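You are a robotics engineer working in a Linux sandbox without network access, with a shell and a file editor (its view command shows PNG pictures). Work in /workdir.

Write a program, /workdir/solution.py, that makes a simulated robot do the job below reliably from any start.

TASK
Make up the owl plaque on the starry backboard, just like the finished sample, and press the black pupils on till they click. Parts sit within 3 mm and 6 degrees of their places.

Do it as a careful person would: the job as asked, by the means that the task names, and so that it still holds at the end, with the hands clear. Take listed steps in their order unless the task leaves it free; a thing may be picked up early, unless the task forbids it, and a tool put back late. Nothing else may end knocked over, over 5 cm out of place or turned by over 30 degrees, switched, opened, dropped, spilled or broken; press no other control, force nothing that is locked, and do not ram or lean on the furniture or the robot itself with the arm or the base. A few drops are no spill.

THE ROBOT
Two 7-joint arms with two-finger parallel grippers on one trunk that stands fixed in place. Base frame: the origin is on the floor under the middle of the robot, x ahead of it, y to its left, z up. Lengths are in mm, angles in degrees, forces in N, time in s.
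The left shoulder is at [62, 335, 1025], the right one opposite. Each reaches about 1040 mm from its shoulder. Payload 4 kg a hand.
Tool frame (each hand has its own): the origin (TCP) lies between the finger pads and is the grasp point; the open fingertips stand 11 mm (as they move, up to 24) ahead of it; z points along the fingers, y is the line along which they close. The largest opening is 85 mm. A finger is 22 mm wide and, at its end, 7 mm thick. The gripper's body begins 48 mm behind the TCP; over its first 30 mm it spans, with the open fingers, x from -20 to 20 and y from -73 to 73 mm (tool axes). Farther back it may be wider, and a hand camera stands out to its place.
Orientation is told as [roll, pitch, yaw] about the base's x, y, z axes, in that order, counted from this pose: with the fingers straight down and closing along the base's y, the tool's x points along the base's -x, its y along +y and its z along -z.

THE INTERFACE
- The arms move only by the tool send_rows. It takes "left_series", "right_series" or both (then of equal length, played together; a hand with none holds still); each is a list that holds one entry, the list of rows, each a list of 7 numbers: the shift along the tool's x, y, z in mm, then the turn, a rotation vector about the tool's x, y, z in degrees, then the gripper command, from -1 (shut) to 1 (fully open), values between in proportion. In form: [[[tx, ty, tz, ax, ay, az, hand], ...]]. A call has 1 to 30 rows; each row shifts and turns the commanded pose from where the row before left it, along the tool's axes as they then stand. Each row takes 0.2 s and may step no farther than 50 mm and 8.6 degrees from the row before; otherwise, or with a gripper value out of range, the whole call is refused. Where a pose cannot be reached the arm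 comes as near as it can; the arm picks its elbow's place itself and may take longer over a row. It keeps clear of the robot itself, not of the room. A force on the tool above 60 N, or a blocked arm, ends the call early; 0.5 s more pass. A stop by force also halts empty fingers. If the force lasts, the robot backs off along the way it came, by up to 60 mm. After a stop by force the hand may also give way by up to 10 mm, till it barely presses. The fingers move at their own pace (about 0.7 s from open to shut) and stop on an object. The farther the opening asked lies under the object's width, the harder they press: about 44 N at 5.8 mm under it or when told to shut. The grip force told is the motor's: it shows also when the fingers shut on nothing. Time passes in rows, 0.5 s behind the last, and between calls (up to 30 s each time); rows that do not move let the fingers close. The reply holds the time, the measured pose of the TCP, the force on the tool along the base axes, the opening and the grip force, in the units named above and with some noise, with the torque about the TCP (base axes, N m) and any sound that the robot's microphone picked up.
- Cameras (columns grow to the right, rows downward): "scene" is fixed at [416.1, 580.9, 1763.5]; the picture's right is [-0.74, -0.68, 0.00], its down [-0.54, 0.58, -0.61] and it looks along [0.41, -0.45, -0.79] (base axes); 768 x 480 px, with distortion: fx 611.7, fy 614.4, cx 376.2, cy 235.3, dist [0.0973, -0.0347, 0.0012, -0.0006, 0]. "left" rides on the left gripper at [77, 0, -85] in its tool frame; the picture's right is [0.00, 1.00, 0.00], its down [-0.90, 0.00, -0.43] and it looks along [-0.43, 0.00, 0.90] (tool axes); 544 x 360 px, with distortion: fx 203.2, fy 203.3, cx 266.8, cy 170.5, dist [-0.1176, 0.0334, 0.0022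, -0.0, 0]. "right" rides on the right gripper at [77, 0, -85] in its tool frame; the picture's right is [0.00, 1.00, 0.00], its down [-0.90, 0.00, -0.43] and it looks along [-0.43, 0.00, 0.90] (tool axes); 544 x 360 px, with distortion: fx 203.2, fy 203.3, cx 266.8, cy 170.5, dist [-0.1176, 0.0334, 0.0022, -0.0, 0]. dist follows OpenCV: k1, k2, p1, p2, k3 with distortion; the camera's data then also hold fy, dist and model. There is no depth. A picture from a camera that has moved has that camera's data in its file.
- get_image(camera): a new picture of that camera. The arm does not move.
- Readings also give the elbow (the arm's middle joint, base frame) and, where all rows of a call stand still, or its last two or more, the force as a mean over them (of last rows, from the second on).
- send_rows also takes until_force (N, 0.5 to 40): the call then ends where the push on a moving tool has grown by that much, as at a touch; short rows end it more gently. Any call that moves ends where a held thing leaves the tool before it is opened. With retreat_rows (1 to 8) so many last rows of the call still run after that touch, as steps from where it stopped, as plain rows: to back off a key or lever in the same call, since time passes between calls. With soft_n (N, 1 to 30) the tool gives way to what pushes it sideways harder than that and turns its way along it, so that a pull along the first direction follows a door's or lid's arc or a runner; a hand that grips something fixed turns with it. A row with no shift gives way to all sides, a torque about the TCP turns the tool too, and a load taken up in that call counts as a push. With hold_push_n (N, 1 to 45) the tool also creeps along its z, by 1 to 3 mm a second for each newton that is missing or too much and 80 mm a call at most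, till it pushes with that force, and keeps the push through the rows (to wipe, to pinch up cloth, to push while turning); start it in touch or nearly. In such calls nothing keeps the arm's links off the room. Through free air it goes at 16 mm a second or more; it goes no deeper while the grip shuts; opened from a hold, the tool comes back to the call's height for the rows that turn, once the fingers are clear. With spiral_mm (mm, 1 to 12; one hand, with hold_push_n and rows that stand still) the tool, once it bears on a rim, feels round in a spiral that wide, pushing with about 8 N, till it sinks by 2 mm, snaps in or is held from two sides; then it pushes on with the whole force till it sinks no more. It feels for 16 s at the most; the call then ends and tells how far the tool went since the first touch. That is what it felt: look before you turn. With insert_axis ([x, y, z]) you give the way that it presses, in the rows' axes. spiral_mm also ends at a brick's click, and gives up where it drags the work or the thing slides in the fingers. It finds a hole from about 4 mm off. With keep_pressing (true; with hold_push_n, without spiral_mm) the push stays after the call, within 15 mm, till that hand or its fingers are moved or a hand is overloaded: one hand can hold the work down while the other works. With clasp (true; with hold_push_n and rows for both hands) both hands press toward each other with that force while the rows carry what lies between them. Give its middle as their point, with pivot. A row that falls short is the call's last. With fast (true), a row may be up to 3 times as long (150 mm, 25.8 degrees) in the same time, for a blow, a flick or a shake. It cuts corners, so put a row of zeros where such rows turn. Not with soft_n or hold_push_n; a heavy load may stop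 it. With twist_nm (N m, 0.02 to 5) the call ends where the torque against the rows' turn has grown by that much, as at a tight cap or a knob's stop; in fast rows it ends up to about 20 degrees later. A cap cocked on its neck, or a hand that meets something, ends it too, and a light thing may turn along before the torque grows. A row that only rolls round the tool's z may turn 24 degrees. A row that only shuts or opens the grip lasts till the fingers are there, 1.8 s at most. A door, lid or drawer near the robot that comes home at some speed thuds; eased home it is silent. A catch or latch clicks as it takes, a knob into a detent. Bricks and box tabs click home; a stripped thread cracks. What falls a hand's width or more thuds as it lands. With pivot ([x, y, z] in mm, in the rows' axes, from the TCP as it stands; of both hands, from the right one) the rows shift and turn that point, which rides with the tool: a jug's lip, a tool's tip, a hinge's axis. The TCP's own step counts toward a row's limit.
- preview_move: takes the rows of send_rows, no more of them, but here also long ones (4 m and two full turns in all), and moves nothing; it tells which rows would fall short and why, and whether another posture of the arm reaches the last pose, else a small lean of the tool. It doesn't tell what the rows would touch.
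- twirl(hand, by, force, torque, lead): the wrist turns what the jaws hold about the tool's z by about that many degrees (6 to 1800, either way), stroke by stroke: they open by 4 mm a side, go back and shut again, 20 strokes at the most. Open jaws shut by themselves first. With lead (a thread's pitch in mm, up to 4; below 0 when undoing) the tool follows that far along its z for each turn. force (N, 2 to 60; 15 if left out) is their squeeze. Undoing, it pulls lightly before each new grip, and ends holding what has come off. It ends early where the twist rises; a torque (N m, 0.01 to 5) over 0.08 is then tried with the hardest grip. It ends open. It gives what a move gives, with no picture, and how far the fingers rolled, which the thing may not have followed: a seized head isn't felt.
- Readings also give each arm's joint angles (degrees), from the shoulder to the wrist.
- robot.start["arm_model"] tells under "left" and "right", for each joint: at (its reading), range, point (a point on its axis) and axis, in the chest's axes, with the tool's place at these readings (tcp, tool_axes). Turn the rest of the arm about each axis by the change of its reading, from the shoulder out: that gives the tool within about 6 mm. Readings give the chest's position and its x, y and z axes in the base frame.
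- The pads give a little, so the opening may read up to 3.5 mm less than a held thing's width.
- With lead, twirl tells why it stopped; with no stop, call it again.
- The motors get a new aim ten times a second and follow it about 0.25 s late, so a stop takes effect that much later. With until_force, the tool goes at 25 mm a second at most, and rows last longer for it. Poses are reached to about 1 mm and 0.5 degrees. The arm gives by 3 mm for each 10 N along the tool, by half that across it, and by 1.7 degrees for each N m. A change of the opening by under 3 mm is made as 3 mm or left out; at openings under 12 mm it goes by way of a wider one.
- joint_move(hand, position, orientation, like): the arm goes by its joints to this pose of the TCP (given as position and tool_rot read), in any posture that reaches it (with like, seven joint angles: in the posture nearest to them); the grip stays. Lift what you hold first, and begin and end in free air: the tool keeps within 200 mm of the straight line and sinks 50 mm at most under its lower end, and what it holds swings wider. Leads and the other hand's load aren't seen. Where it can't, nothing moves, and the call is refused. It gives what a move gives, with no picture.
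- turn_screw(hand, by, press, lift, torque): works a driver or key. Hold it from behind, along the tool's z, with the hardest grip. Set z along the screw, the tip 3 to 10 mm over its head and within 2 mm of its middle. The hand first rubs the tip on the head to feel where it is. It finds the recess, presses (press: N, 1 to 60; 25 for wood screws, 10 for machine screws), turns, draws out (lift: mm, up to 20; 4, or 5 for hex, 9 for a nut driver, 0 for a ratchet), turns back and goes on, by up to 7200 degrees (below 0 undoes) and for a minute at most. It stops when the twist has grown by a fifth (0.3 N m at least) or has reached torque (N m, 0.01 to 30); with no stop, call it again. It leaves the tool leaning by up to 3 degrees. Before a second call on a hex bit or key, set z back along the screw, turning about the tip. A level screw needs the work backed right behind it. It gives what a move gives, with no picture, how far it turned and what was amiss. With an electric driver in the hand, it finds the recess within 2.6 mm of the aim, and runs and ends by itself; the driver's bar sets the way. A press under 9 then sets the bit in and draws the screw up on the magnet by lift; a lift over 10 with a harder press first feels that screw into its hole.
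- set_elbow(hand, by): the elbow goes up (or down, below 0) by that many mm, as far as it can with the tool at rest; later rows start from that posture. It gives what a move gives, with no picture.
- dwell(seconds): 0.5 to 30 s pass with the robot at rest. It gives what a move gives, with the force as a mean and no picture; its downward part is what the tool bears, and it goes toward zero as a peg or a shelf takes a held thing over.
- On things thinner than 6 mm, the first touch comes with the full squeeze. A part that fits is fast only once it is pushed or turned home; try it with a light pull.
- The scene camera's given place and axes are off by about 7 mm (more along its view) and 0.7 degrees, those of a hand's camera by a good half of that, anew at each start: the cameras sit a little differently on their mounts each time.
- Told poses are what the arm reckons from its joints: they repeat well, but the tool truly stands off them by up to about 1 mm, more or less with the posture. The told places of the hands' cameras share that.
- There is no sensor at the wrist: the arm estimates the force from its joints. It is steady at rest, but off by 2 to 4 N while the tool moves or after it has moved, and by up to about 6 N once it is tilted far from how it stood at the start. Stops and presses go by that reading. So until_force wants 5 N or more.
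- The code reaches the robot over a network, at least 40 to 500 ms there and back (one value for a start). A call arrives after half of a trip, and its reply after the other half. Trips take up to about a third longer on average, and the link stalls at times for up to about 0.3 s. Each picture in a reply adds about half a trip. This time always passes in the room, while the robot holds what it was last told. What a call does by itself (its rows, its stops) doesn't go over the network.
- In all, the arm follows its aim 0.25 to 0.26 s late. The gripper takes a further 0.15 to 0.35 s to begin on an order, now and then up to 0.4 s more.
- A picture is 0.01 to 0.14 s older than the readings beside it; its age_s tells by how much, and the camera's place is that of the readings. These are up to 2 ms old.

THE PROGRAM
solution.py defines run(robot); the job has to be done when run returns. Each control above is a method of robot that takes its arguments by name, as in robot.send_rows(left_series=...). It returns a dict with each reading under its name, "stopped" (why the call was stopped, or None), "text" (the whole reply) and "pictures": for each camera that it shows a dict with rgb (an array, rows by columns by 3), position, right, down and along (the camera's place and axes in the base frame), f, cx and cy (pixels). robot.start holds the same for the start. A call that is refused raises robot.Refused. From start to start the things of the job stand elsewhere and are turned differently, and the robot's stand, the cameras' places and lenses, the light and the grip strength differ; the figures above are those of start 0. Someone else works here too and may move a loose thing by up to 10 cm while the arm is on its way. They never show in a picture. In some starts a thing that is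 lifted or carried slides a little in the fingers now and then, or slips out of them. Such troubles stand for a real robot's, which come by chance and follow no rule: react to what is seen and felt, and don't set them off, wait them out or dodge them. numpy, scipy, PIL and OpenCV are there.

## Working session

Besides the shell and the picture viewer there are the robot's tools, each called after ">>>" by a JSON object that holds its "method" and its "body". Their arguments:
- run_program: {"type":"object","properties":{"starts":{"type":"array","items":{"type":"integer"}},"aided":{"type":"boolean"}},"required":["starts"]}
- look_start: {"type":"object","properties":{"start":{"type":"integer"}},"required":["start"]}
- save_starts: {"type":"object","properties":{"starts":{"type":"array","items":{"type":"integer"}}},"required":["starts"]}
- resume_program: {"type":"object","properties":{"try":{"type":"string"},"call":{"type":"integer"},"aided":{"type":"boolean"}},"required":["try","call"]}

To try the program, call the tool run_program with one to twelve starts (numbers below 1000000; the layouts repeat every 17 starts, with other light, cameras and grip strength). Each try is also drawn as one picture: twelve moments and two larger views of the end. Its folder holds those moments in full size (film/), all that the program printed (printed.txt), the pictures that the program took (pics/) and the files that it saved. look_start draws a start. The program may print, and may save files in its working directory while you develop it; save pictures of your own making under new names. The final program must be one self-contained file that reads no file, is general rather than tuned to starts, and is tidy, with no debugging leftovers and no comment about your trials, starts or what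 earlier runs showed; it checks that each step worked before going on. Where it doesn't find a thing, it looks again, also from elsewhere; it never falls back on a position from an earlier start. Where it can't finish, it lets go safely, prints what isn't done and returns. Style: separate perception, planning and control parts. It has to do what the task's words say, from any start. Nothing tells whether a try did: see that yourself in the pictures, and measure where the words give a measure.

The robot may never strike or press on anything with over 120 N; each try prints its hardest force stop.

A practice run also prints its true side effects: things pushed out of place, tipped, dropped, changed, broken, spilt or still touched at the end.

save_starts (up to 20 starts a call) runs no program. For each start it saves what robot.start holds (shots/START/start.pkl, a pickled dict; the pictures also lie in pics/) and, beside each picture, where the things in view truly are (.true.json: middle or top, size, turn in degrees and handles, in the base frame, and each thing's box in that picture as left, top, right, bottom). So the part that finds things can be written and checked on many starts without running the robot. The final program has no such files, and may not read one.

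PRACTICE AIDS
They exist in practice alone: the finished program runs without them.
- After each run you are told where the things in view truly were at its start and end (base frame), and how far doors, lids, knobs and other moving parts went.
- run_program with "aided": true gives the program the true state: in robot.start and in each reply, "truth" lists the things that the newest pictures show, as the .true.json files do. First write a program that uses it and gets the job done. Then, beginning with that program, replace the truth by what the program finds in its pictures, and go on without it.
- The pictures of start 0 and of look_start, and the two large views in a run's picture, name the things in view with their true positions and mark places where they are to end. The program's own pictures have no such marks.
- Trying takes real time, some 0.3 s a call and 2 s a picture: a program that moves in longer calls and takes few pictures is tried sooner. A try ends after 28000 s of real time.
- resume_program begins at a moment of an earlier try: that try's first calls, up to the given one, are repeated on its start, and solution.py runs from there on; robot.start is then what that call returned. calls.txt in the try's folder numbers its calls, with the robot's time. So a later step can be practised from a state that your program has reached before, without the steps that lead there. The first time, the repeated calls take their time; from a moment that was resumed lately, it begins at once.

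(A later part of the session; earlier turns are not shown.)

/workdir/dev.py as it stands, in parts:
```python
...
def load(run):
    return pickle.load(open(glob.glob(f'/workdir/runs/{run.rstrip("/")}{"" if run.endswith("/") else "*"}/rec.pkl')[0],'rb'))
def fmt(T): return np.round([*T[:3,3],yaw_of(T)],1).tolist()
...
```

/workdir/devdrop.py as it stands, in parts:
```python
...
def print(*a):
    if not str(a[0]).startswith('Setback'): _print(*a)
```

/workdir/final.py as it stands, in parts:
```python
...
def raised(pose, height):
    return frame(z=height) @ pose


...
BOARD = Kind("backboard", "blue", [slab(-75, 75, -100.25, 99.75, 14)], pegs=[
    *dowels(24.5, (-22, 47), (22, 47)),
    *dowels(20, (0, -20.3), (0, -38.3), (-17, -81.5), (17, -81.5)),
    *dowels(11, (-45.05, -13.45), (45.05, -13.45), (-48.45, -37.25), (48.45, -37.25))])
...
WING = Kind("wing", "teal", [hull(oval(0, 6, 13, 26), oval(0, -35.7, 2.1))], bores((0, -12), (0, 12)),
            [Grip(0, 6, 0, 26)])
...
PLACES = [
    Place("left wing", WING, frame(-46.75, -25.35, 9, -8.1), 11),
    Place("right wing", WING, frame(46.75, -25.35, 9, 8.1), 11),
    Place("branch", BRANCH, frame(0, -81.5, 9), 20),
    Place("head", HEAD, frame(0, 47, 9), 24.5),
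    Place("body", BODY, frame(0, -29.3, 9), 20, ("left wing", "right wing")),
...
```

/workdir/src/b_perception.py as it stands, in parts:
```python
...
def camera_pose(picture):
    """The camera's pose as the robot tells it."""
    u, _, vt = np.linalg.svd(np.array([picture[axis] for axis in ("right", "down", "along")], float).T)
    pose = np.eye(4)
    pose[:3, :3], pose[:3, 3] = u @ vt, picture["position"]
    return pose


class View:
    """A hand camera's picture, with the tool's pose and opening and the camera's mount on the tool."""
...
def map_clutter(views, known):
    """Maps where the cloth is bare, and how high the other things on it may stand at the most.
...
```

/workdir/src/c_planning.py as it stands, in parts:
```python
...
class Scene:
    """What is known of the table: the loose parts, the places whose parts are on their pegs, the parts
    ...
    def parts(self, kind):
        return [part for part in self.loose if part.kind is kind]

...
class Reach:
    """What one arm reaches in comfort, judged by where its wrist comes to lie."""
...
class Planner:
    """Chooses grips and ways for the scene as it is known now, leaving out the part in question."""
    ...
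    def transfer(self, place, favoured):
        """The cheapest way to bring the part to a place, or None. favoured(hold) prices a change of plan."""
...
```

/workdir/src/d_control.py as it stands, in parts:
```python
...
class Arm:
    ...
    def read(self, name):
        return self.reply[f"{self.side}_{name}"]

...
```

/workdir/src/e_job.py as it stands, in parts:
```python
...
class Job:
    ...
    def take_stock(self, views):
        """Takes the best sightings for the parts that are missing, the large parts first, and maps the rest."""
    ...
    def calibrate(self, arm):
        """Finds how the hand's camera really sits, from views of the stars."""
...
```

>>> {"method": "run_program", "body": {"starts": [309], "aided": true}}

```text
start 309: the program ran to its end; ended at 529 s after 305 calls; force stops 0; side effects: none; picture: runs/028_start309/film.png
truly, at the start (base frame, mm): starry backboard middle [566.0, -49.0, 777.0], turned 90.0 degrees; wooden branch middle [574.0, 201.0, 764.0], turned 36.0 degrees; wooden owl body middle [569.0, 85.0, 764.0], turned -176.0 degrees; wooden owl head middle [553.0, -236.0, 770.0], turned -18.0 degrees; wooden owl wing middle [444.0, 234.0, 764.0], turned 93.0 degrees; wooden owl wing middle [442.0, -171.0, 764.0], turned 67.0 degrees; wooden owl feet middle [437.0, -239.0, 764.0], turned 5.0 degrees; wooden heart middle [582.0, 348.0, 764.0], turned 142.0 degrees; wooden owl beak middle [465.0, -298.0, 764.0], turned -167.0 degrees; wooden eye disc middle [437.0, 90.0, 764.0], turned 74.0 degrees; wooden eye disc middle [516.0, -364.0, 764.0], turned 37.0 degrees; pupil button middle [648.0, 392.0, 766.0], turned 172.0 degrees; pupil button middle [585.0, -435.0, 766.0], turned -82.0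 degrees; finished owl sample middle [725.0, -466.0, 856.0], turned -107.0 degrees; cream gift card middle [735.0, 40.0, 760.0], turned -76.0 degrees; bag of carded green buttons middle [742.0, 185.0, 765.0], turned -76.0 degrees
truly, at the end (base frame, mm): starry backboard middle [566.0, -51.0, 777.0], turned 90.0 degrees; wooden branch middle [647.0, -52.0, 773.0], turned 90.0 degrees; wooden owl body middle [595.0, -52.0, 773.0], turned 90.0 degrees; wooden owl head middle [518.0, -52.0, 779.0], turned 90.0 degrees; wooden owl wing middle [594.0, -4.0, 773.0], turned 98.0 degrees; wooden owl wing middle [594.0, -98.0, 773.0], turned 81.0 degrees; wooden owl feet middle [647.0, -52.0, 782.0], turned 90.0 degrees; wooden heart middle [595.0, -52.0, 782.0], turned 90.0 degrees; wooden owl beak middle [543.0, -52.0, 782.0], turned 90.0 degrees; wooden eye disc middle [519.0, -74.0, 782.0], turned 53.0 degrees; wooden eye disc middle [519.0, -29.0, 782.0], turned 141.0 degrees; pupil button middle [519.0, -74.0, 794.0], turned 113.0 degrees; pupil button middle [519.0, -30.0, 794.0], turned -59.0 degrees; finished owl sample middle [725.0, -466.0, 856.0], turned -107.0 degrees
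The owl plaque is complete.
cpu 28 s, sim 529 s, 75 pictures
```

```bash
cd /workdir; cat devhooks.py; cat devtail.py; ls runs/027_start309 runs/027_start309/pics; tail -5 runs/027_start309/calls.txt; cat runs/027_start309/pics/$(ls runs/027_start309/pics | grep json | tail -1) | head -50; dmesg 2>/dev/null | tail -20
```

```text
_cal=calibrate
def calibrate(views,boards):
    m0=views[0].mount; m,b,e=_cal(views,boards); _REC.append(('note','cal %s %s misfit %.2f %s %s'%(np.round(untwist(inv(m0)@m),2).tolist(),_fmt(b),e,[len(v.stars) for v in views],[round(float(a.table_height),1) for a in _JOB[0].arms.values()]))); return m,b,e
_fit=fit
def fit(views,kind,start,*a,**k):
    s=_fit(views,kind,start,*a,**k)
    import sys; by=sys._getframe(1).f_code.co_name
    if by not in('detect','locate','<listcomp>','height_seen'):
        ax=a[1] if len(a)>1 else start
        _REC.append(('fit',by,_kn(kind),start,s.pose,s.score,a,k))
        _REC.append(('note','  fit %s %s %.2f d=%s'%(by,kind.name,s.score,np.round(untwist(inv(ax)@s.pose@inv(start)@ax),2).tolist())))
    return s
def _kn(k): return k.name
def _sight(j,r,kind,near): _REC.append(('note','LOCATE %s near %s: %s'%(kind.name,_fmt(near),[(_fmt(s.pose),round(float(lean_of(s.pose))),round(float(s.score),2)) for s in r[:2]])))
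def _wrap(cls,name,f):
    g=getattr(cls,name)
    def w(self,*a,**k):
        try: r=g(self,*a,**k)
        except Setback as e:
            if not getattr(e,'noted',0): e.noted=1; _REC.append(('note','SETBACK in %s: %s'%(name,e)))
            raise
        f(self,r,*a); return r
    setattr(cls,name,w)
_wrap(Job,'plan',lambda j,t,place,*a:_REC.append(('note','PLAN %s %s at %s w%.0f head/tilt %s cost %.1f stop %s'%(place.name,t.hold.side,_fmt(t.part.pose),t.hold.width,np.round(heading_and_tilt(t.part.pose@t.hold.tool)).tolist(),t.cost,('RESCUE' if t.rescue else None) if t.stopover is None else _fmt(t.stopover)))))
_wrap(Job,'verify',lambda j,r,arm,place:_REC.append(('note','SEATED %s %.1f'%(place.name,r))))
_wrap(Job,'engage',lambda j,r,arm,seat,m:_REC.append(('note','ENGAGE %s %s %s misses %s at %s rel %.1f'%(seat.place.name,arm.side,r,np.round(m,1).tolist(),np.round(j.offset(arm,seat),1).tolist(),seat.release))))
_wrap(Job,'drive',lambda j,r,arm,seat:_REC.append(('note','DRIVE %s %s at %s %s'%(seat.place.name,r,np.round(j.offset(arm,seat),1).tolist(),'click' if arm.heard_click else ''))))
_wrap(Job,'height_seen',lambda j,r,v,place:None if r is not None else _REC.append(('note','UNSEEN %s'%place.name)))
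_wrap(Job,'push_home',lambda j,r,place:_REC.append(('note','PUSHED %s'%place.name)))
_wrap(Job,'lay_flat',lambda j,r,arm:_REC.append(('note','FLIP done')))
_wrap(Job,'sight',_sight)
_wrap(Arm,'untangle',lambda *a:_REC.append(('note','FLIP untangled')))
for _n in('pick','seat','approach','set_down','advance','prepare','free_hand','inspect'): _wrap(Job,_n,lambda *a:None)


# ---- dev only ----
import pickle as _pk, time as _time, traceback as _tb
_REC=[]; _run=run; _JOB=[]
def _fmt(T): return np.round([*T[:3,3],yaw_of(T)],1).tolist()
def _note(*a):
    print(*a); _REC.append(('note',' '.join(map(str,a))))
_shoot=Arm.shoot
def _shoot2(self):
    r=self.robot.get_image(camera=self.side); s=(r['pictures'][self.side],self.opening)
    import inspect
    _REC.append(('shot',self.side,s,dict(told_mount=self.told_mount,mount=self.mount,table=self.table_height,pose=self.pose,by=[f.function for f in inspect.stack()[1:4]],truth=r.get('truth'),scene=_snap())))
    return s
Arm.shoot=_shoot2
def _snap():
    if not _JOB: return None
    s=_JOB[0].scene
    return dict(board=s.board,loose=[(_kn(p.kind),p.pose) for p in s.loose],seated=[(p.name,p.pose) for p in s.seated])
_follow=Arm.follow
def _follow2(self,poses,**o):
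    r=_follow(self,poses,**o)
    _REC.append(('move',self.side,poses[-1],self.pose,o,{k:v for k,v in self.reply.items() if k not in('pictures','arm_model')}))
    return r
Arm.follow=_follow2
_init=Job.__init__
def _init2(self,robot): _init(self,robot); _JOB.append(self)
Job.__init__=_init2
exec(open('/workdir/devhooks.py').read())
def run(robot):
    t0=_time.process_time()
    try: _run(robot)
    except Exception: print(_tb.format_exc()[-500:])
    finally:
        j=_JOB[0]; _REC.append(('end',_snap(),j.scene.bare.values,j.scene.clutter.values,{h:(a.told_mount,a.mount,a.table_height) for h,a in j.arms.items()}))
        _pk.dump(_REC,open('rec.pkl','wb')); print('cpu %.0f s, sim %.0f s, %d pictures'%(_time.process_time()-t0,max(a.reply['t'] for a in j.arms.values()),sum(r[0]=='shot' for r in _REC)))
runs/027_start309:
calls.txt
film
film.png
pics
printed.txt
solution.py

runs/027_start309/pics:
000_left.json
000_left.png
000_right.json
000_right.png
000_scene.json
000_scene.png
008_left.json
008_left.png
011_left.json
011_left.png
013_left.json
013_left.png
016_left.json
016_left.png
018_left.json
018_left.png
020_left.json
020_left.png
025_right.json
025_right.png
027_right.json
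027_right.png
029_right.json
029_right.png
032_right.json
032_right.png
035_right.json
035_right.png
037_right.json
037_right.png
040_right.json
040_right.png
048_right.json
048_right.png
050_right.json
050_right.png
053_right.json
053_right.png
055_right.json
055_right.png
059_left.json
059_left.png
067_left.json
067_left.png
070_left.json
070_left.png
072_left.json
072_left.png
075_left.json
075_left.png
54 108.8 s get_image
55 112.7 s send_rows
56 112.8 s get_image
57 116.8 s send_rows
58 116.9 s get_image
{"position": [589.0, -27.5, 953.4], "right": [0.6788, -0.7343, 0.0028], "down": [-0.6644, -0.6125, 0.4284], "along": [-0.3129, -0.2926, -0.9036], "f": 203.2, "cx": 266.8, "cy": 170.5, "fy": 203.3, "dist": [-0.1176, 0.0334, 0.0022, -0.0, 0], "model": "radial", "age_s": 0.049}
```

```bash
cd /workdir; cat dev.py; cat t8.py; sed -n 50,66p runs/028_start309/calls.txt | cut -c1-200
```

```text
import pickle,glob,json,time
exec(''.join(open(f).read() for f in sorted(glob.glob('/workdir/src/[a-c]_*.py'))))
KK={k.name:k for k in KINDS+[BOARD]}|{'pupil-side':PUPIL,'pupil-down':PUPIL}
def reading(r,h):
    T=np.eye(4); T[:3,:3]=Rotation.from_euler('xyz',r[h+'_tool_rot'],degrees=True).as_matrix()@np.diag([-1.,1,-1]); T[:3,3]=r[h+'_position']; return T
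def draw(view,items,name=None,zoom=4,crop=None,pad=25):
    if crop is None:
        P=np.vstack([view.project(apply(T,np.vstack(k.solids))) for k,T in items]); lo=np.maximum(P.min(0)-pad,0).astype(int); hi=np.minimum(P.max(0)+pad,view.rgb.shape[1::-1]).astype(int)
    else: lo,hi=np.array(crop[:2]),np.array(crop[2:])
    im=cv2.resize(view.rgb[lo[1]:hi[1],lo[0]:hi[0],::-1],None,fx=zoom,fy=zoom,interpolation=cv2.INTER_CUBIC).copy()
    for k,T in items:
        pts,n,fl,tr=expected_edges(view,k,T); uv=view.project(apply(T,pts)); s=view.sample(view.unhidden,uv)
        for p,q in zip(uv,s): cv2.circle(im,tuple(np.int32(((p-lo+.5)*zoom-.5)*16)),14,(0,0,255) if q>.99 else (255,0,255),-1,cv2.LINE_AA,4)
    if name: cv2.imwrite(name,im)
    return im
def sheet(ims,name,cols=4,w=360,h=300):
    out=np.zeros((h*((len(ims)+cols-1)//cols),w*cols,3),np.uint8)
    for i,im in enumerate(ims):
        s=min(w/im.shape[1],h/im.shape[0]); im=cv2.resize(im,None,fx=s,fy=s,interpolation=cv2.INTER_AREA)[:h,:w]
        out[i//cols*h:i//cols*h+im.shape[0],i%cols*w:i%cols*w+im.shape[1]]=im
    cv2.imwrite(name,out)
def dataset():
    A=pickle.load(open('runs/004_start2/log.pkl','rb')); M={'left':[],'right':[]}; out=[]
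    for a,b in zip(A,A[1:]):
        if a[0]=='move' and b[0]!='move': M[b[1]].append(inv(reading(a[2],b[1]))@camera_pose(b[2]['pictures'][b[1]]))
    told={h:M[h][0]@twist(np.mean([untwist(inv(M[h][0])@m) for m in M[h]],0)) for h in M}
    for l in A:
        if l[0]=='move': continue
        p=l[2]['pictures'][l[1]]; w=42.5*(1+float(l[0][4:])) if l[0].startswith('grip') else 85
        out.append((l[0],l[1],View(p,camera_pose(p)@inv(told[l[1]]),told[l[1]],w)))
    return out
def load(run):
    return pickle.load(open(glob.glob(f'/workdir/runs/{run.rstrip("/")}{"" if run.endswith("/") else "*"}/rec.pkl')[0],'rb'))
def fmt(T): return np.round([*T[:3,3],yaw_of(T)],1).tolist()
def ft(T): return np.round([*T[:3,3],*heading_and_tilt(T)],1).tolist()
def mkview(r,final=None):
    _,side,(p,w),m=r; told,mount,table=(m['told_mount'],m['mount'],m['table']) if final is None else final[side]
    return View(p,raised(camera_pose(p)@inv(told),-table),mount,w)
def mkscene(snap,end):
    s=Scene(); s.board=snap['board']; K=KK; P={p.name:p for p in PLACES}
    s.loose=[Part(K[n],T) for n,T in snap['loose']]; s.seated=[P[n] for n,T in snap['seated']]; s.bare=Raster(8.,end[2]); s.clutter=Raster(8.,end[3]); return s
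def trace(R,a=0,b=None):
    for i,r in list(enumerate(R))[a:b]:
        if r[0]=='move':
            h=r[1]; p=r[5]; print(i,h[0],p['t'],ft(r[2]),'err',np.round(r[3][:3,3]-r[2][:3,3],1).tolist(),'F',p[h+'_wrist_force'],'w',p[h+'_grip_width'],'q',[round(q) for q in p[h+'_joint angles']],r[4] or '',(p['stopped'] or '')[:70],{k:v for k,v in p.items() if 'sound' in k or 'heard' in k} or '')
        elif r[0]=='shot': print(i,'shot',r[3]['by'])
        elif r[0]=='note': print(i,r[1])
def mapim(s):
    c=s.clutter.values; im=cv2.applyColorMap(np.uint8(np.clip(c*1.1,0,255)),cv2.COLORMAP_JET); im[(c==0)]=(60,60,60); im[(s.bare.values>0)&(c==0)]=(150,220,220)
    im=cv2.resize(im,None,fx=8,fy=8,interpolation=cv2.INTER_NEAREST); r=s.relief(0).values; im[:r.shape[0],:r.shape[1]][r>0]=(255,255,255)
    return np.ascontiguousarray(im.transpose(1,0,2)[::-1,::-1])
def notes(R,a=0,b=None,pat=''):
    import re
    for i,r in list(enumerate(R))[a:b]:
        if r[0]=='note' and re.search(pat,r[1]): print(i,r[1])
def fitims(R,pat='',a=0,b=None,zoom=4):
    import re
    K=KK; out=[]; shot=None
    for i,r in list(enumerate(R))[:b]:
        if r[0]=='shot': shot=r
        if r[0]=='fit' and i>=a and re.search(pat,r[1]+' '+r[2]):
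            im=draw(mkview(shot),[(K[r[2]],r[4])],zoom=zoom,pad=14); cv2.putText(im,'%d %s %.2f'%(i,r[1],r[5]),(4,int(im.shape[1]/14)),0,im.shape[1]/420,(255,255,255),2); out.append(im)
    return out
def truths(R,pat,a=0,b=None):
    last=None
    for i,r in list(enumerate(R))[a:b]:
        t=r[5].get('truth') if r[0]=='move' else r[3]['truth'] if r[0]=='shot' else None
        s=[(*map(int,x['centre']),int(x['yaw']),x['tilt']) for x in t or [] if any(p in x['name'] for p in pat.split('|'))]
        if r[0]=='move':
            h=r[1]; p=r[5]; print(i,h[0],p['t'],ft(r[3]),'F',p[h+'_wrist_force'],'w',p[h+'_grip_width'],r[4].get('until_force',''),'STOP' if p['stopped'] else '',p.get('heard') or '',s if s!=last else ''); last=s
        elif r[0]=='note' and 'track_board' not in r[1]: print(i,r[1])
def find(R,pat):
    import re
    return [i for i,r in enumerate(R) if r[0]=='note' and re.search(pat,r[1])]
def lineups(R,a,b,zoom=4,half=60):
    K={k.name:k for k in KINDS}; out=[]
    for i,r in list(enumerate(R))[a:b]:
        if r[0]=='shot' and 'line_up' in r[3]['by']:
            v=mkview(r); f=[x for x in R[i:i+8] if x[0]=='fit']; k=K[f[0][2]]; s=f[1] if f[1][5]>f[0][5]+.15 else f[0]
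            im=draw(v,[(k,s[4]),(BOARD,f[2][4])],zoom=2,crop=(100,20,440,300))
            for p in v.project(apply(f[2][4],STARS)):
                cv2.circle(im,tuple(np.int32(((p-(100,20)+.5)*2-.5)*16)),100,(0,255,0),1,cv2.LINE_AA,4)
            cv2.putText(im,'%d %.2f b%.2f'%(i,s[5],f[2][5]),(4,30),0,1,(255,255,255),2); out.append(im)
    return out
from dev import *
import sys,re
for d in sorted(glob.glob(f'runs/{sys.argv[1]}_*'),key=lambda s:int(s.split('start')[1])):
    R=load(d[5:]+'/'); out=[]
    for i,r in enumerate(R):
        if r[0]!='note': continue
        if re.match(r'ENGAGE',r[1]) and 'misses []' not in r[1]: m=re.match(r'ENGAGE (.*) (l|r)\w+ (\w+) misses (.*) at',r[1]); out.append(f'{i} {m[1]} {m[2]} {len(eval(m[4]))}miss'+('' if m[3]=='True' else ' F'))
        if re.match(r'DRIVE.* False|PUSHED (?!body)|UNSEEN|DRAG|FLIP|DROP',r[1]): out.append(f'{i} '+r[1])
        if 'check_grip' in r[1] and 'check_grip' in str(R[i-2][1]):
            a,b=R[i-3],R[i-1]
            if b[5]>a[5]+.15 or a[5]<.6: out.append(f'{i} SLID {a[2]} {a[5]:.2f} '+r[1].split(a[2])[1])
        if re.match('LOCATE',r[1]): out.append(f'{i} '+re.sub(' near [^:]*','',r[1].split('), (')[0][7:]))
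        if re.match('SETBACK',r[1]) and not r[1].endswith('drop'): out.append(f'{i} !'+r[1].split(': ',1)[1][4:60])
    print(d[9:],'|',' | '.join(out))
50 100.7 s send_rows
51 104.2 s send_rows
52 104.3 s get_image
53 108.3 s send_rows
54 108.4 s get_image
55 112.3 s send_rows
56 112.5 s get_image
57 116.4 s send_rows
58 116.5 s get_image
59 134.6 s send_rows
60 134.8 s get_image
61 137.3 s send_rows
62 138.4 s send_rows
63 140.2 s send_rows
64 142.0 s send_rows
65 142.1 s get_image
66 145.5 s send_rows
```

```bash
cd /workdir; cat > t29.py <<'E'
import resource,sys
exec(open('dev.py').read()); exec(open('src/d_control.py').read()); exec(open('src/e_job.py').read())
from PIL import Image
R=load('028_start309/'); end=[r for r in R if r[0]=='end'][0]; fin=end[4]
def mem(t): print(t,round(time.process_time(),1),'s',resource.getrusage(resource.RUSAGE_SELF).ru_maxrss//1024,'MB',flush=True)
mem('loaded')
def pic(n):
    f=glob.glob(f'runs/027_start309/pics/{n:03d}_*.png')[0]; p=json.load(open(f[:-3]+'json')); p['rgb']=np.array(Image.open(f).convert('RGB')); side=f.split('_')[-1][:-4]
    told,mount,table=fin[side]; return View(p,raised(camera_pose(p)@inv(told),-table),mount,85.)
cal=[pic(n) for n in (67,70,72,75)]
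for v in cal: v.mount=fin['left'][0]
b=list(map(recognise_board,cal)); print([None if x is None else fmt(x) for x in b]); m,bo,mis=calibrate(cal,b); print(mis,fmt(bo)); mem('cal')
views=[pic(n) for n in (8,11,13,16,18,20,25,27,29,32,35,37)]
j=Job.__new__(Job); j.scene=Scene(); j.vacated=[]; j.scene.board=bo; j.scene.bare,j.scene.clutter=map_clutter(views,[(BOARD,bo)]); mem('map')
j.take_stock(views); mem('stock'); print([(p.kind.name,fmt(p.pose)) for p in j.scene.loose])
reach={s:Reach(np.array([62,335*o,1025-760.])) for s,o in (('left',1),('right',-1))}
for part in j.scene.parts(WING):
    t=Planner(j.scene,reach,part).transfer(PLACES[0],lambda h:0); print(t and t.cost); mem('plan')
E
python3 t29.py
```

```text
loaded 0.6 s 145 MB
[[578.4, -49.4, 8.9, 89.9], [567.8, -61.2, 9.0, 89.9], [578.5, -49.6, 9.0, 89.9], [568.5, -37.2, 8.8, 90.0]]
0.1367182200048123 [566.1, -49.1, 0.0, 89.9]
cal 0.8 s 216 MB
map 1.8 s 394 MB
stock 15.3 s 412 MB
[('branch', [576.2, 200.3, 0.0, 35.0]), ('head', [551.7, -238.5, 0.0, -18.0]), ('body', [572.7, 88.3, 0.0, 3.3]), ('wing', [441.1, 234.2, 0.0, 93.3]), ('wing', [440.7, -169.3, 0.0, 65.9]), ('feet', [437.9, -237.9, 0.0, 5.0]), ('heart', [583.0, 346.8, 0.0, 141.7]), ('eye disc', [436.8, 89.7, 0.0, -0.1]), ('eye disc', [513.7, -364.3, 0.0, -0.0]), ('beak', [465.9, -299.6, 0.0, -166.7]), ('pupil', [649.5, 390.7, 0.0, -0.9]), ('pupil', [582.5, -436.2, 0.0, -1.9])]
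0.21323062763892922
plan 15.3 s 412 MB
0.1653779909184631
plan 15.3 s 412 MB
```

>>> {"method": "run_program", "body": {"starts": [310,311,312,313,314,315,316,317,318,319,320,321], "aided": true}}

```text
start 310: the program ran to its end; ended at 899 s after 429 calls; force stops 0; side effects: none; picture: runs/029_start310/film.png
truly, at the start (base frame, mm): starry backboard middle [661.0, -5.0, 777.0], turned -92.0 degrees; wooden branch middle [640.0, 308.0, 764.0], turned 67.0 degrees; wooden owl body middle [701.0, 159.0, 764.0], turned -69.0 degrees; wooden owl head middle [717.0, -161.0, 770.0], turned -82.0 degrees; wooden owl wing middle [552.0, 405.0, 764.0], turned 10.0 degrees; wooden owl wing middle [528.0, -226.0, 764.0], turned 1.0 degrees; wooden owl feet middle [586.0, -292.0, 764.0], turned 8.0 degrees; wooden heart middle [602.0, 177.0, 764.0], turned -93.0 degrees; wooden owl beak middle [593.0, -211.0, 764.0], turned 72.0 degrees; wooden eye disc middle [530.0, 131.0, 764.0], turned -147.0 degrees; wooden eye disc middle [608.0, -412.0, 764.0], turned 151.0 degrees; pupil button middle [713.0, 344.0, 766.0], turned 51.0 degrees; pupil button middle [514.0, -75.0, 766.0], turned 88.0 degrees; finished owl sample middle [838.0, -435.0, 856.0], turned -98.0 degrees; weighing bowl middle [835.0, -270.0, 783.0], turned -90.0 degrees; bag of carded green buttons middle [842.0, 185.0, 765.0], turned -76.0 degrees
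truly, at the end (base frame, mm): starry backboard middle [662.0, -5.0, 777.0], turned -92.0 degrees; wooden branch middle [582.0, -2.0, 773.0], turned -92.0 degrees; wooden owl body middle [701.0, 159.0, 764.0], turned -69.0 degrees; wooden owl head middle [766.0, -153.0, 770.0], turned -82.0 degrees; wooden owl wing middle [637.0, 43.0, 773.0], turned -100.0 degrees; wooden owl wing middle [528.0, -226.0, 764.0], turned 1.0 degrees; wooden owl feet middle [586.0, -292.0, 764.0], turned 8.0 degrees; wooden heart middle [602.0, 177.0, 764.0], turned -93.0 degrees; wooden owl beak middle [593.0, -211.0, 764.0], turned 72.0 degrees; wooden eye disc middle [530.0, 131.0, 764.0], turned -147.0 degrees; wooden eye disc middle [608.0, -412.0, 764.0], turned 151.0 degrees; pupil button middle [713.0, 344.0, 766.0], turned 51.0 degrees; pupil button middle [514.0, -75.0, 766.0], turned 88.0 degrees
Setback: the grip on the wing is 0 mm wide.
Setback: the grip on the wing is 0 mm wide.
Setback: the grip on the wing is 0 mm wide.
Setback: the grip on the head is 5 mm wide.
Setback: the grip on the head is 5 mm wide.
Setback: the grip on the head is 5 mm wide.
Setback: the grip on the feet is 0 mm wide.
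Setback: the grip on the feet is 0 mm wide.
Setback: the grip on the feet is 0 mm wide.
Setback: the grip on the wing is 0 mm wide.
Setback: the grip on the wing is 0 mm wide.
Setback: the grip on the wing is 0 mm wide.
Setback: the grip on the head is 0 mm wide.
Setback: the head is not where it was seen.
Setback: the head is not where it was seen.
Setback: the grip on the feet is 0 mm wide.
Setback: the grip on the feet is 0 mm wide.
Setback: the grip on the feet is 0 mm wide.
Setback: the grip on the wing is 0 mm wide.
Setback: the grip on the wing is 0 mm wide.
Setback: the head is not where it was seen.
Setback: the head is not where it was seen.
Setback: the grip on the feet is 0 mm wide.
Setback: the grip on the feet is 0 mm wide.
Not done: right wing, head, body, feet, heart, beak, left eye disc, right eye disc, left pupil, right pupil.
cpu 92 s, sim 899 s, 128 pictures

start 311: the program ran to its end; ended at 499 s after 292 calls; force stops 0; side effects: none; picture: runs/029_start311/film.png
truly, at the start (base frame, mm): starry backboard middle [567.0, 37.0, 777.0], turned -90.0 degrees; wooden branch middle [584.0, 357.0, 764.0], turned -2.0 degrees; wooden owl body middle [439.0, 236.0, 764.0], turned -41.0 degrees; wooden owl head middle [608.0, -136.0, 770.0], turned -74.0 degrees; wooden owl wing middle [599.0, 438.0, 764.0], turned 157.0 degrees; wooden owl wing middle [470.0, -408.0, 764.0], turned -33.0 degrees; wooden owl feet middle [461.0, -174.0, 764.0], turned -161.0 degrees; wooden heart middle [408.0, 6.0, 764.0], turned -91.0 degrees; wooden owl beak middle [442.0, -296.0, 764.0], turned -125.0 degrees; wooden eye disc middle [585.0, 275.0, 764.0], turned -25.0 degrees; wooden eye disc middle [505.0, -111.0, 764.0], turned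 -108.0 degrees; pupil button middle [558.0, 187.0, 766.0], turned 127.0 degrees; pupil button middle [514.0, -280.0, 766.0], turned 105.0 degrees; bag of carded green buttons middle [742.0, 235.0, 765.0], turned -76.0 degrees; cream gift card middle [735.0, 90.0, 760.0], turned -76.0 degrees; bag of carded blue buttons middle [755.0, 375.0, 765.0], turned -95.0 degrees
truly, at the end (base frame, mm): starry backboard middle [546.0, 74.0, 777.0], turned -91.0 degrees; wooden branch middle [465.0, 76.0, 773.0], turned -91.0 degrees; wooden owl body middle [517.0, 74.0, 773.0], turned -91.0 degrees; wooden owl head middle [595.0, 73.0, 779.0], turned -91.0 degrees; wooden owl wing middle [518.0, 121.0, 773.0], turned -99.0 degrees; wooden owl wing middle [517.0, 28.0, 773.0], turned -83.0 degrees; wooden owl feet middle [465.0, 75.0, 782.0], turned -91.0 degrees; wooden heart middle [517.0, 74.0, 782.0], turned -91.0 degrees; wooden owl beak middle [569.0, 72.0, 782.0], turned -91.0 degrees; wooden eye disc middle [592.0, 51.0, 782.0], turned -84.0 degrees; wooden eye disc middle [593.0, 94.0, 782.0], turned -54.0 degrees; pupil button middle [593.0, 95.0, 794.0], turned 108.0 degrees; finished owl sample middle [727.0, -386.0, 856.0], turned -99.0 degrees
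The owl plaque is complete.
cpu 28 s, sim 499 s, 78 pictures

start 312: the program ran to its end; ended at 569 s after 331 calls; force stops 0; side effects: none; picture: runs/029_start312/film.png
truly, at the start (base frame, mm): starry backboard middle [658.0, -71.0, 777.0], turned -88.0 degrees; wooden branch middle [544.0, 224.0, 764.0], turned 99.0 degrees; wooden owl body middle [710.0, 237.0, 764.0], turned -171.0 degrees; wooden owl head middle [714.0, -228.0, 770.0], turned -93.0 degrees; wooden owl wing middle [630.0, 80.0, 764.0], turned 86.0 degrees; wooden owl wing middle [619.0, -249.0, 764.0], turned 116.0 degrees; wooden owl feet middle [635.0, -504.0, 764.0], turned -170.0 degrees; wooden heart middle [512.0, -115.0, 764.0], turned -75.0 degrees; wooden owl beak middle [549.0, -341.0, 764.0], turned 54.0 degrees; wooden eye disc middle [503.0, 67.0, 764.0], turned 84.0 degrees; wooden eye disc middle [676.0, -353.0, 764.0], turned -153.0 degrees; pupil button middle [611.0, 306.0, 766.0], turned -162.0 degrees; pupil button middle [749.0, -356.0, 766.0], turned -112.0 degrees; finished owl sample middle [802.0, -508.0, 856.0], turned -105.0 degrees
truly, at the end (base frame, mm): starry backboard middle [657.0, -70.0, 777.0], turned -87.0 degrees; wooden branch middle [576.0, -75.0, 773.0], turned 93.0 degrees; wooden owl body middle [628.0, -71.0, 773.0], turned -87.0 degrees; wooden owl head middle [705.0, -67.0, 779.0], turned -87.0 degrees; wooden owl wing middle [627.0, -25.0, 773.0], turned -95.0 degrees; wooden owl wing middle [631.0, -118.0, 773.0], turned -80.0 degrees; wooden owl feet middle [576.0, -74.0, 782.0], turned -87.0 degrees; wooden heart middle [628.0, -71.0, 782.0], turned -87.0 degrees; wooden owl beak middle [679.0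, -69.0, 782.0], turned -87.0 degrees; wooden eye disc middle [705.0, -89.0, 782.0], turned -3.0 degrees; wooden eye disc middle [703.0, -45.0, 782.0], turned -139.0 degrees; pupil button middle [702.0, -46.0, 794.0], turned 112.0 degrees; pupil button middle [705.0, -89.0, 794.0], turned -173.0 degrees
Setback: the grip on the branch is 0 mm wide.
The owl plaque is complete.
cpu 30 s, sim 569 s, 83 pictures

start 313: the program ran to its end; ended at 573 s after 287 calls; force stops 0; side effects: none; picture: runs/029_start313/film.png
truly, at the start (base frame, mm): starry backboard middle [519.0, 90.0, 777.0], turned -97.0 degrees; wooden branch middle [556.0, 358.0, 764.0], turned -14.0 degrees; wooden owl body middle [530.0, 254.0, 764.0], turned -84.0 degrees; wooden owl head middle [587.0, -137.0, 770.0], turned -154.0 degrees; wooden owl wing middle [543.0, 454.0, 764.0], turned -2.0 degrees; wooden owl wing middle [437.0, -63.0, 764.0], turned -63.0 degrees; wooden owl feet middle [539.0, -389.0, 764.0], turned -158.0 degrees; wooden heart middle [427.0, 229.0, 764.0], turned 4.0 degrees; wooden owl beak middle [598.0, -280.0, 764.0], turned 117.0 degrees; wooden eye disc middle [672.0, 107.0, 764.0], turned 115.0 degrees; wooden eye disc middle [478.0, -237.0, 764.0], turned -49.0 degrees; pupil button middle [613.0, 271.0, 766.0], turned 15.0 degrees; pupil button middle [551.0, -258.0, 766.0], turned -145.0 degrees; finished owl sample middle [734.0, -370.0, 856.0], turned -118.0 degrees; weighing bowl middle [735.0, -170.0, 783.0], turned -90.0 degrees; cream gift card middle [735.0, 140.0, 760.0], turned -76.0 degrees
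truly, at the end (base frame, mm): starry backboard middle [518.0, 95.0, 777.0], turned -97.0 degrees; wooden branch middle [438.0, 105.0, 773.0], turned -97.0 degrees; wooden owl body middle [489.0, 98.0, 773.0], turned -96.0 degrees; wooden owl head middle [567.0, 89.0, 779.0], turned -97.0 degrees; wooden owl wing middle [485.0, 52.0, 773.0], turned -88.0 degrees; wooden owl wing middle [496.0, 145.0, 773.0], turned -105.0 degrees; wooden owl feet middle [438.0, 105.0, 782.0], turned -97.0 degrees; wooden heart middle [490.0, 99.0, 782.0], turned -98.0 degrees; wooden owl beak middle [541.0, 92.0, 782.0], turned -98.0 degrees; wooden eye disc middle [567.0, 112.0, 782.0], turned 121.0 degrees; wooden eye disc middle [562.0, 68.0, 782.0], turned -53.0 degrees; pupil button middle [567.0, 111.0, 794.0], turned -5.0 degrees; pupil button middle [562.0, 67.0, 794.0], turned -121.0 degrees; finished owl sample middle [734.0, -370.0, 856.0], turned -118.0 degrees
The owl plaque is complete.
cpu 27 s, sim 573 s, 73 pictures

start 314: the program ran to its end; ended at 578 s after 308 calls; force stops 0; side effects: none; picture: runs/029_start314/film.png
truly, at the start (base frame, mm): starry backboard middle [604.0, -25.0, 777.0], turned -102.0 degrees; wooden branch middle [452.0, 0.0, 764.0], turned 97.0 degrees; wooden owl body middle [639.0, 223.0, 764.0], turned -145.0 degrees; wooden owl head middle [637.0, -182.0, 770.0], turned 3.0 degrees; wooden owl wing middle [562.0, 378.0, 764.0], turned -102.0 degrees; wooden owl wing middle [508.0, -172.0, 764.0], turned -165.0 degrees; wooden owl feet middle [580.0, -409.0, 764.0], turned -146.0 degrees; wooden heart middle [497.0, 172.0, 764.0], turned 84.0 degrees; wooden owl beak middle [596.0, -346.0, 764.0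], turned 24.0 degrees; wooden eye disc middle [488.0, 242.0, 764.0], turned 23.0 degrees; wooden eye disc middle [487.0, -292.0, 764.0], turned -115.0 degrees; pupil button middle [524.0, 309.0, 766.0], turned -141.0 degrees; pupil button middle [573.0, -287.0, 766.0], turned -105.0 degrees
truly, at the end (base frame, mm): starry backboard middle [604.0, -23.0, 777.0], turned -103.0 degrees; wooden branch middle [525.0, -4.0, 773.0], turned 77.0 degrees; wooden owl body middle [575.0, -16.0, 773.0], turned -103.0 degrees; wooden owl head middle [651.0, -34.0, 779.0], turned -103.0 degrees; wooden owl wing middle [586.0, 29.0, 773.0], turned -111.0 degrees; wooden owl wing middle [565.0, -62.0, 773.0], turned -95.0 degrees; wooden owl feet middle [525.0, -5.0, 782.0], turned -103.0 degrees; wooden heart middle [576.0, -17.0, 782.0], turned -103.0 degrees; wooden owl beak middle [626.0, -29.0, 782.0], turned -103.0 degrees; wooden eye disc middle [655.0, -12.0, 782.0], turned -4.0 degrees; wooden eye disc middle [645.0, -55.0, 782.0], turned -35.0 degrees; pupil button middle [644.0, -55.0, 794.0], turned -72.0 degrees; pupil button middle [654.0, -12.0, 794.0], turned -46.0 degrees
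The owl plaque is complete.
cpu 27 s, sim 578 s, 74 pictures

start 315: the program ran to its end; ended at 532 s after 305 calls; force stops 0; side effects: none; picture: runs/029_start315/film.png
truly, at the start (base frame, mm): starry backboard middle [713.0, -66.0, 777.0], turned -88.0 degrees; wooden branch middle [606.0, 75.0, 764.0], turned 11.0 degrees; wooden owl body middle [736.0, 102.0, 764.0], turned -168.0 degrees; wooden owl head middle [738.0, -251.0, 770.0], turned -85.0 degrees; wooden owl wing middle [616.0, 316.0, 764.0], turned 62.0 degrees; wooden owl wing middle [632.0, -238.0, 764.0], turned 175.0 degrees; wooden owl feet middle [615.0, -466.0, 764.0], turned 118.0 degrees; wooden heart middle [581.0, 171.0, 764.0], turned 30.0 degrees; wooden owl beak middle [580.0, -235.0, 764.0], turned -33.0 degrees; wooden eye disc middle [653.0, 197.0, 764.0], turned 161.0 degrees; wooden eye disc middle [638.0, -333.0, 764.0], turned -70.0 degrees; pupil button middle [693.0, 271.0, 766.0], turned -64.0 degrees; pupil button middle [760.0, -367.0, 766.0], turned 0.0 degrees; finished owl sample middle [853.0, -535.0, 856.0], turned -91.0 degrees
truly, at the end (base frame, mm): starry backboard middle [712.0, -68.0, 777.0], turned -88.0 degrees; wooden branch middle [631.0, -70.0, 773.0], turned -88.0 degrees; wooden owl body middle [684.0, -69.0, 773.0], turned -88.0 degrees; wooden owl head middle [761.0, -66.0, 779.0], turned -88.0 degrees; wooden owl wing middle [686.0, -115.0, 773.0], turned -80.0 degrees; wooden owl wing middle [683.0, -21.0, 773.0], turned -96.0 degrees; wooden owl feet middle [632.0, -70.0, 782.0], turned 92.0 degrees; wooden heart middle [684.0, -68.0, 782.0], turned -88.0 degrees; wooden owl beak middle [735.0, -67.0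, 782.0], turned -90.0 degrees; wooden eye disc middle [760.0, -89.0, 782.0], turned 70.0 degrees; wooden eye disc middle [758.0, -44.0, 782.0], turned -7.0 degrees; pupil button middle [760.0, -88.0, 794.0], turned -24.0 degrees; pupil button middle [759.0, -44.0, 794.0], turned 41.0 degrees
The owl plaque is complete.
cpu 22 s, sim 532 s, 76 pictures

start 316: the program ran to its end; ended at 854 s after 388 calls; force stops 0; side effects: none; picture: runs/029_start316/film.png
truly, at the start (base frame, mm): starry backboard middle [634.0, 3.0, 777.0], turned -87.0 degrees; wooden branch middle [721.0, 294.0, 764.0], turned -86.0 degrees; wooden owl body middle [641.0, 183.0, 764.0], turned -124.0 degrees; wooden owl head middle [707.0, -154.0, 770.0], turned -75.0 degrees; wooden owl wing middle [557.0, 400.0, 764.0], turned -158.0 degrees; wooden owl wing middle [626.0, -398.0, 764.0], turned -80.0 degrees; wooden owl feet middle [565.0, -278.0, 764.0], turned 92.0 degrees; wooden heart middle [641.0, 282.0, 764.0], turned 43.0 degrees; wooden owl beak middle [733.0, -283.0, 764.0], turned -170.0 degrees; wooden eye disc middle [524.0, 271.0, 764.0], turned 130.0 degrees; wooden eye disc middle [600.0, -152.0, 764.0], turned 139.0 degrees; pupil button middle [611.0, 440.0, 766.0], turned -151.0 degrees; pupil button middle [675.0, -307.0, 766.0], turned 128.0 degrees
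truly, at the end (base frame, mm): starry backboard middle [635.0, 1.0, 777.0], turned -87.0 degrees; wooden branch middle [554.0, -3.0, 773.0], turned -87.0 degrees; wooden owl body middle [607.0, -1.0, 773.0], turned -87.0 degrees; wooden owl head middle [684.0, 4.0, 779.0], turned -88.0 degrees; wooden owl wing middle [605.0, 46.0, 773.0], turned -95.0 degrees; wooden owl wing middle [610.0, -48.0, 773.0], turned -79.0 degrees; wooden owl feet middle [555.0, -3.0, 782.0], turned 93.0 degrees; wooden heart middle [607.0, -1.0, 782.0], turned -87.0 degrees; wooden owl beak middle [659.0, 3.0, 782.0], turned -86.0 degrees; wooden eye disc middle [683.0, -19.0, 782.0], turned 178.0 degrees; wooden eye disc middle [681.0, 26.0, 782.0], turned 108.0 degrees; pupil button middle [681.0, 25.0, 794.0], turned 130.0 degrees; pupil button middle [683.0, -19.0, 794.0], turned 170.0 degrees
Setback: the wing slipped out of the fingers.
Setback: the grip on the wing is 0 mm wide.
Setback: the head slipped out of the fingers.
Setback: the pupil slipped out of the fingers.
The owl plaque is complete.
cpu 38 s, sim 854 s, 103 pictures

start 317: the program ran to its end; ended at 472 s after 271 calls; force stops 0; side effects: none; picture: runs/029_start317/film.png
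truly, at the start (base frame, mm): starry backboard middle [592.0, -82.0, 777.0], turned -92.0 degrees; wooden branch middle [532.0, 218.0, 764.0], turned 92.0 degrees; wooden owl body middle [619.0, 205.0, 764.0], turned 30.0 degrees; wooden owl head middle [651.0, -249.0, 770.0], turned -179.0 degrees; wooden owl wing middle [456.0, 3.0, 764.0], turned 176.0 degrees; wooden owl wing middle [505.0, -224.0, 764.0], turned 139.0 degrees; wooden owl feet middle [557.0, -314.0, 764.0], turned -5.0 degrees; wooden heart middle [539.0, 107.0, 764.0], turned 73.0 degrees; wooden owl beak middle [588.0, -475.0, 764.0], turned -22.0 degrees; wooden eye disc middle [646.0, 66.0, 764.0], turned -25.0 degrees; wooden eye disc middle [527.0, -418.0, 764.0], turned -61.0 degrees; pupil button middle [688.0, 328.0, 766.0], turned -155.0 degrees; pupil button middle [629.0, -404.0, 766.0], turned -139.0 degrees; finished owl sample middle [776.0, -516.0, 856.0], turned -123.0 degrees; weighing bowl middle [785.0, -320.0, 783.0], turned -90.0 degrees; bag of carded green buttons middle [792.0, 135.0, 765.0], turned -76.0 degrees
truly, at the end (base frame, mm): starry backboard middle [595.0, -78.0, 777.0], turned -93.0 degrees; wooden branch middle [515.0, -74.0, 773.0], turned 88.0 degrees; wooden owl body middle [567.0, -76.0, 773.0], turned 88.0 degrees; wooden owl head middle [644.0, -80.0, 779.0], turned -92.0 degrees; wooden owl wing middle [570.0, -29.0, 773.0], turned -100.0 degrees; wooden owl wing middle [565.0, -123.0, 773.0], turned -84.0 degrees; wooden owl feet middle [514.0, -74.0, 782.0], turned -93.0 degrees; wooden heart middle [566.0, -77.0, 782.0], turned -93.0 degrees; wooden owl beak middle [618.0, -79.0, 782.0], turned -92.0 degrees; wooden eye disc middle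 [642.0, -102.0, 782.0], turned 32.0 degrees; wooden eye disc middle [643.0, -58.0, 782.0], turned -19.0 degrees; pupil button middle [641.0, -102.0, 794.0], turned 174.0 degrees; pupil button middle [643.0, -58.0, 794.0], turned -127.0 degrees
The owl plaque is complete.
cpu 26 s, sim 471 s, 73 pictures

start 318: the program ran to its end; ended at 560 s after 286 calls; force stops 0; side effects: none; picture: runs/029_start318/film.png
truly, at the start (base frame, mm): starry backboard middle [667.0, 135.0, 777.0], turned -91.0 degrees; wooden branch middle [692.0, 438.0, 764.0], turned 175.0 degrees; wooden owl body middle [658.0, 340.0, 764.0], turned 166.0 degrees; wooden owl head middle [685.0, -45.0, 770.0], turned -1.0 degrees; wooden owl wing middle [587.0, 518.0, 764.0], turned -39.0 degrees; wooden owl wing middle [514.0, 77.0, 764.0], turned -8.0 degrees; wooden owl feet middle [553.0, -268.0, 764.0], turned 99.0 degrees; wooden heart middle [583.0, 428.0, 764.0], turned -79.0 degrees; wooden owl beak middle [528.0, -157.0, 764.0], turned 29.0 degrees; wooden eye disc middle [697.0, 509.0, 764.0], turned -178.0 degrees; wooden eye disc middle [541.0, -49.0, 764.0], turned 156.0 degrees; pupil button middle [560.0, 310.0, 766.0], turned 119.0 degrees; pupil button middle [645.0, -177.0, 766.0], turned 86.0 degrees; finished owl sample middle [845.0, -301.0, 856.0], turned -88.0 degrees; weighing bowl middle [835.0, -120.0, 783.0], turned -90.0 degrees; cream gift card middle [835.0, 190.0, 760.0], turned -76.0 degrees
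truly, at the end (base frame, mm): starry backboard middle [668.0, 138.0, 777.0], turned -91.0 degrees; wooden branch middle [588.0, 140.0, 773.0], turned 89.0 degrees; wooden owl body middle [640.0, 139.0, 773.0], turned 89.0 degrees; wooden owl head middle [717.0, 137.0, 779.0], turned -91.0 degrees; wooden owl wing middle [641.0, 186.0, 773.0], turned -99.0 degrees; wooden owl wing middle [640.0, 92.0, 773.0], turned -83.0 degrees; wooden owl feet middle [587.0, 139.0, 782.0], turned 89.0 degrees; wooden heart middle [640.0, 139.0, 782.0], turned -91.0 degrees; wooden owl beak middle [691.0, 137.0, 782.0], turned -92.0 degrees; wooden eye disc middle [716.0, 115.0, 782.0], turned 122.0 degrees; wooden eye disc middle [716.0, 159.0, 782.0], turned -144.0 degrees; pupil button middle [716.0, 159.0, 794.0], turned 143.0 degrees; pupil button middle [715.0, 115.0, 794.0], turned 104.0 degrees
The owl plaque is complete.
cpu 26 s, sim 560 s, 73 pictures

start 319: the program ran to its end; ended at 755 s after 406 calls; force stops 0; side effects: none; picture: runs/029_start319/film.png
truly, at the start (base frame, mm): starry backboard middle [540.0, 30.0, 777.0], turned 176.0 degrees; wooden branch middle [640.0, 449.0, 764.0], turned -6.0 degrees; wooden owl body middle [576.0, 279.0, 764.0], turned -3.0 degrees; wooden owl head middle [563.0, -189.0, 770.0], turned -82.0 degrees; wooden owl wing middle [699.0, 67.0, 764.0], turned 53.0 degrees; wooden owl wing middle [674.0, -269.0, 764.0], turned -168.0 degrees; wooden owl feet middle [702.0, -98.0, 764.0], turned -57.0 degrees; wooden heart middle [734.0, -14.0, 764.0], turned 94.0 degrees; wooden owl beak middle [474.0, -164.0, 764.0], turned 172.0 degrees; wooden eye disc middle [512.0, 372.0, 764.0], turned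 54.0 degrees; wooden eye disc middle [593.0, -300.0, 764.0], turned -169.0 degrees; pupil button middle [540.0, 446.0, 766.0], turned -22.0 degrees; pupil button middle [481.0, -308.0, 766.0], turned -163.0 degrees; bag of carded green buttons middle [792.0, 235.0, 765.0], turned -76.0 degrees; cream gift card middle [785.0, 90.0, 760.0], turned -76.0 degrees; blue gift card middle [805.0, -55.0, 760.0], turned -99.0 degrees
truly, at the end (base frame, mm): starry backboard middle [541.0, 25.0, 777.0], turned 175.0 degrees; wooden branch middle [548.0, 105.0, 773.0], turned -5.0 degrees; wooden owl body middle [543.0, 54.0, 773.0], turned -5.0 degrees; wooden owl head middle [537.0, -23.0, 779.0], turned 175.0 degrees; wooden owl wing middle [590.0, 49.0, 773.0], turned 167.0 degrees; wooden owl wing middle [497.0, 57.0, 773.0], turned -177.0 degrees; wooden owl feet middle [547.0, 106.0, 782.0], turned -4.0 degrees; wooden heart middle [544.0, 54.0, 782.0], turned 175.0 degrees; wooden owl beak middle [539.0, 2.0, 782.0], turned 175.0 degrees; wooden eye disc middle [558.0, -24.0, 782.0], turned 21.0 degrees; wooden eye disc middle [514.0, -19.0, 782.0], turned -133.0 degrees; pupil button middle [559.0, -23.0, 794.0], turned -71.0 degrees; pupil button middle [515.0, -20.0, 794.0], turned -120.0 degrees
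Setback: the feet cannot be seen on the pegs.
The owl plaque is complete.
cpu 41 s, sim 755 s, 90 pictures

start 320: the program ran to its end; ended at 539 s after 328 calls; force stops 0; side effects: none; picture: runs/029_start320/film.png
truly, at the start (base frame, mm): starry backboard middle [600.0, -70.0, 777.0], turned -90.0 degrees; wooden branch middle [642.0, 342.0, 764.0], turned 140.0 degrees; wooden owl body middle [514.0, 357.0, 764.0], turned 141.0 degrees; wooden owl head middle [602.0, -491.0, 770.0], turned 0.0 degrees; wooden owl wing middle [570.0, 154.0, 764.0], turned -117.0 degrees; wooden owl wing middle [655.0, -213.0, 764.0], turned -7.0 degrees; wooden owl feet middle [580.0, -309.0, 764.0], turned 23.0 degrees; wooden heart middle [540.0, 72.0, 764.0], turned -35.0 degrees; wooden owl beak middle [659.0, -375.0, 764.0], turned -75.0 degrees; wooden eye disc middle [663.0, 246.0, 764.0], turned 44.0 degrees; wooden eye disc middle [575.0, -231.0, 764.0], turned -32.0 degrees; pupil button middle [599.0, 45.0, 766.0], turned 128.0 degrees; pupil button middle [538.0, -370.0, 766.0], turned 120.0 degrees; finished owl sample middle [787.0, -527.0, 856.0], turned -98.0 degrees; weighing bowl middle [785.0, -320.0, 783.0], turned -90.0 degrees
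truly, at the end (base frame, mm): starry backboard middle [603.0, -69.0, 777.0], turned -90.0 degrees; wooden branch middle [523.0, -68.0, 773.0], turned 89.0 degrees; wooden owl body middle [575.0, -68.0, 773.0], turned 90.0 degrees; wooden owl head middle [652.0, -69.0, 779.0], turned -90.0 degrees; wooden owl wing middle [576.0, -22.0, 773.0], turned -98.0 degrees; wooden owl wing middle [576.0, -116.0, 773.0], turned -83.0 degrees; wooden owl feet middle [522.0, -68.0, 782.0], turned 90.0 degrees; wooden heart middle [575.0, -69.0, 782.0], turned -91.0 degrees; wooden owl beak middle [626.0, -69.0, 782.0], turned -91.0 degrees; wooden eye disc middle [650.0, -91.0, 782.0], turned -24.0 degrees; wooden eye disc middle [651.0, -47.0, 782.0], turned -18.0 degrees; pupil button middle [651.0, -47.0, 794.0], turned 128.0 degrees; pupil button middle [650.0, -91.0, 794.0], turned 143.0 degrees
The owl plaque is complete.
cpu 26 s, sim 539 s, 79 pictures

start 321: the program ran to its end; ended at 599 s after 307 calls; force stops 0; side effects: none; picture: runs/029_start321/film.png
truly, at the start (base frame, mm): starry backboard middle [653.0, 32.0, 777.0], turned -93.0 degrees; wooden branch middle [673.0, 305.0, 764.0], turned 66.0 degrees; wooden owl body middle [716.0, 180.0, 764.0], turned -96.0 degrees; wooden owl head middle [740.0, -171.0, 770.0], turned -39.0 degrees; wooden owl wing middle [598.0, 185.0, 764.0], turned -142.0 degrees; wooden owl wing middle [673.0, -313.0, 764.0], turned -134.0 degrees; wooden owl feet middle [803.0, -68.0, 764.0], turned 88.0 degrees; wooden heart middle [765.0, 320.0, 764.0], turned -71.0 degrees; wooden owl beak middle [766.0, -263.0, 764.0], turned -16.0 degrees; wooden eye disc middle [697.0, 427.0, 764.0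], turned 171.0 degrees; wooden eye disc middle [634.0, -135.0, 764.0], turned -80.0 degrees; pupil button middle [619.0, 413.0, 766.0], turned -86.0 degrees; pupil button middle [629.0, -245.0, 766.0], turned 125.0 degrees; bag of carded green buttons middle [892.0, 235.0, 765.0], turned -76.0 degrees
truly, at the end (base frame, mm): starry backboard middle [657.0, 31.0, 777.0], turned -94.0 degrees; wooden branch middle [576.0, 36.0, 773.0], turned -94.0 degrees; wooden owl body middle [628.0, 32.0, 773.0], turned -94.0 degrees; wooden owl head middle [705.0, 28.0, 779.0], turned -94.0 degrees; wooden owl wing middle [632.0, 79.0, 773.0], turned -102.0 degrees; wooden owl wing middle [625.0, -14.0, 773.0], turned -86.0 degrees; wooden owl feet middle [576.0, 36.0, 782.0], turned 86.0 degrees; wooden heart middle [628.0, 32.0, 782.0], turned -94.0 degrees; wooden owl beak middle [679.0, 30.0, 782.0], turned -94.0 degrees; wooden eye disc middle [706.0, 49.0, 782.0], turned 168.0 degrees; wooden eye disc middle [702.0, 5.0, 782.0], turned -71.0 degrees; pupil button middle [705.0, 49.0, 794.0], turned -166.0 degrees; pupil button middle [702.0, 6.0, 794.0], turned 104.0 degrees
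The owl plaque is complete.
cpu 23 s, sim 599 s, 77 pictures
```

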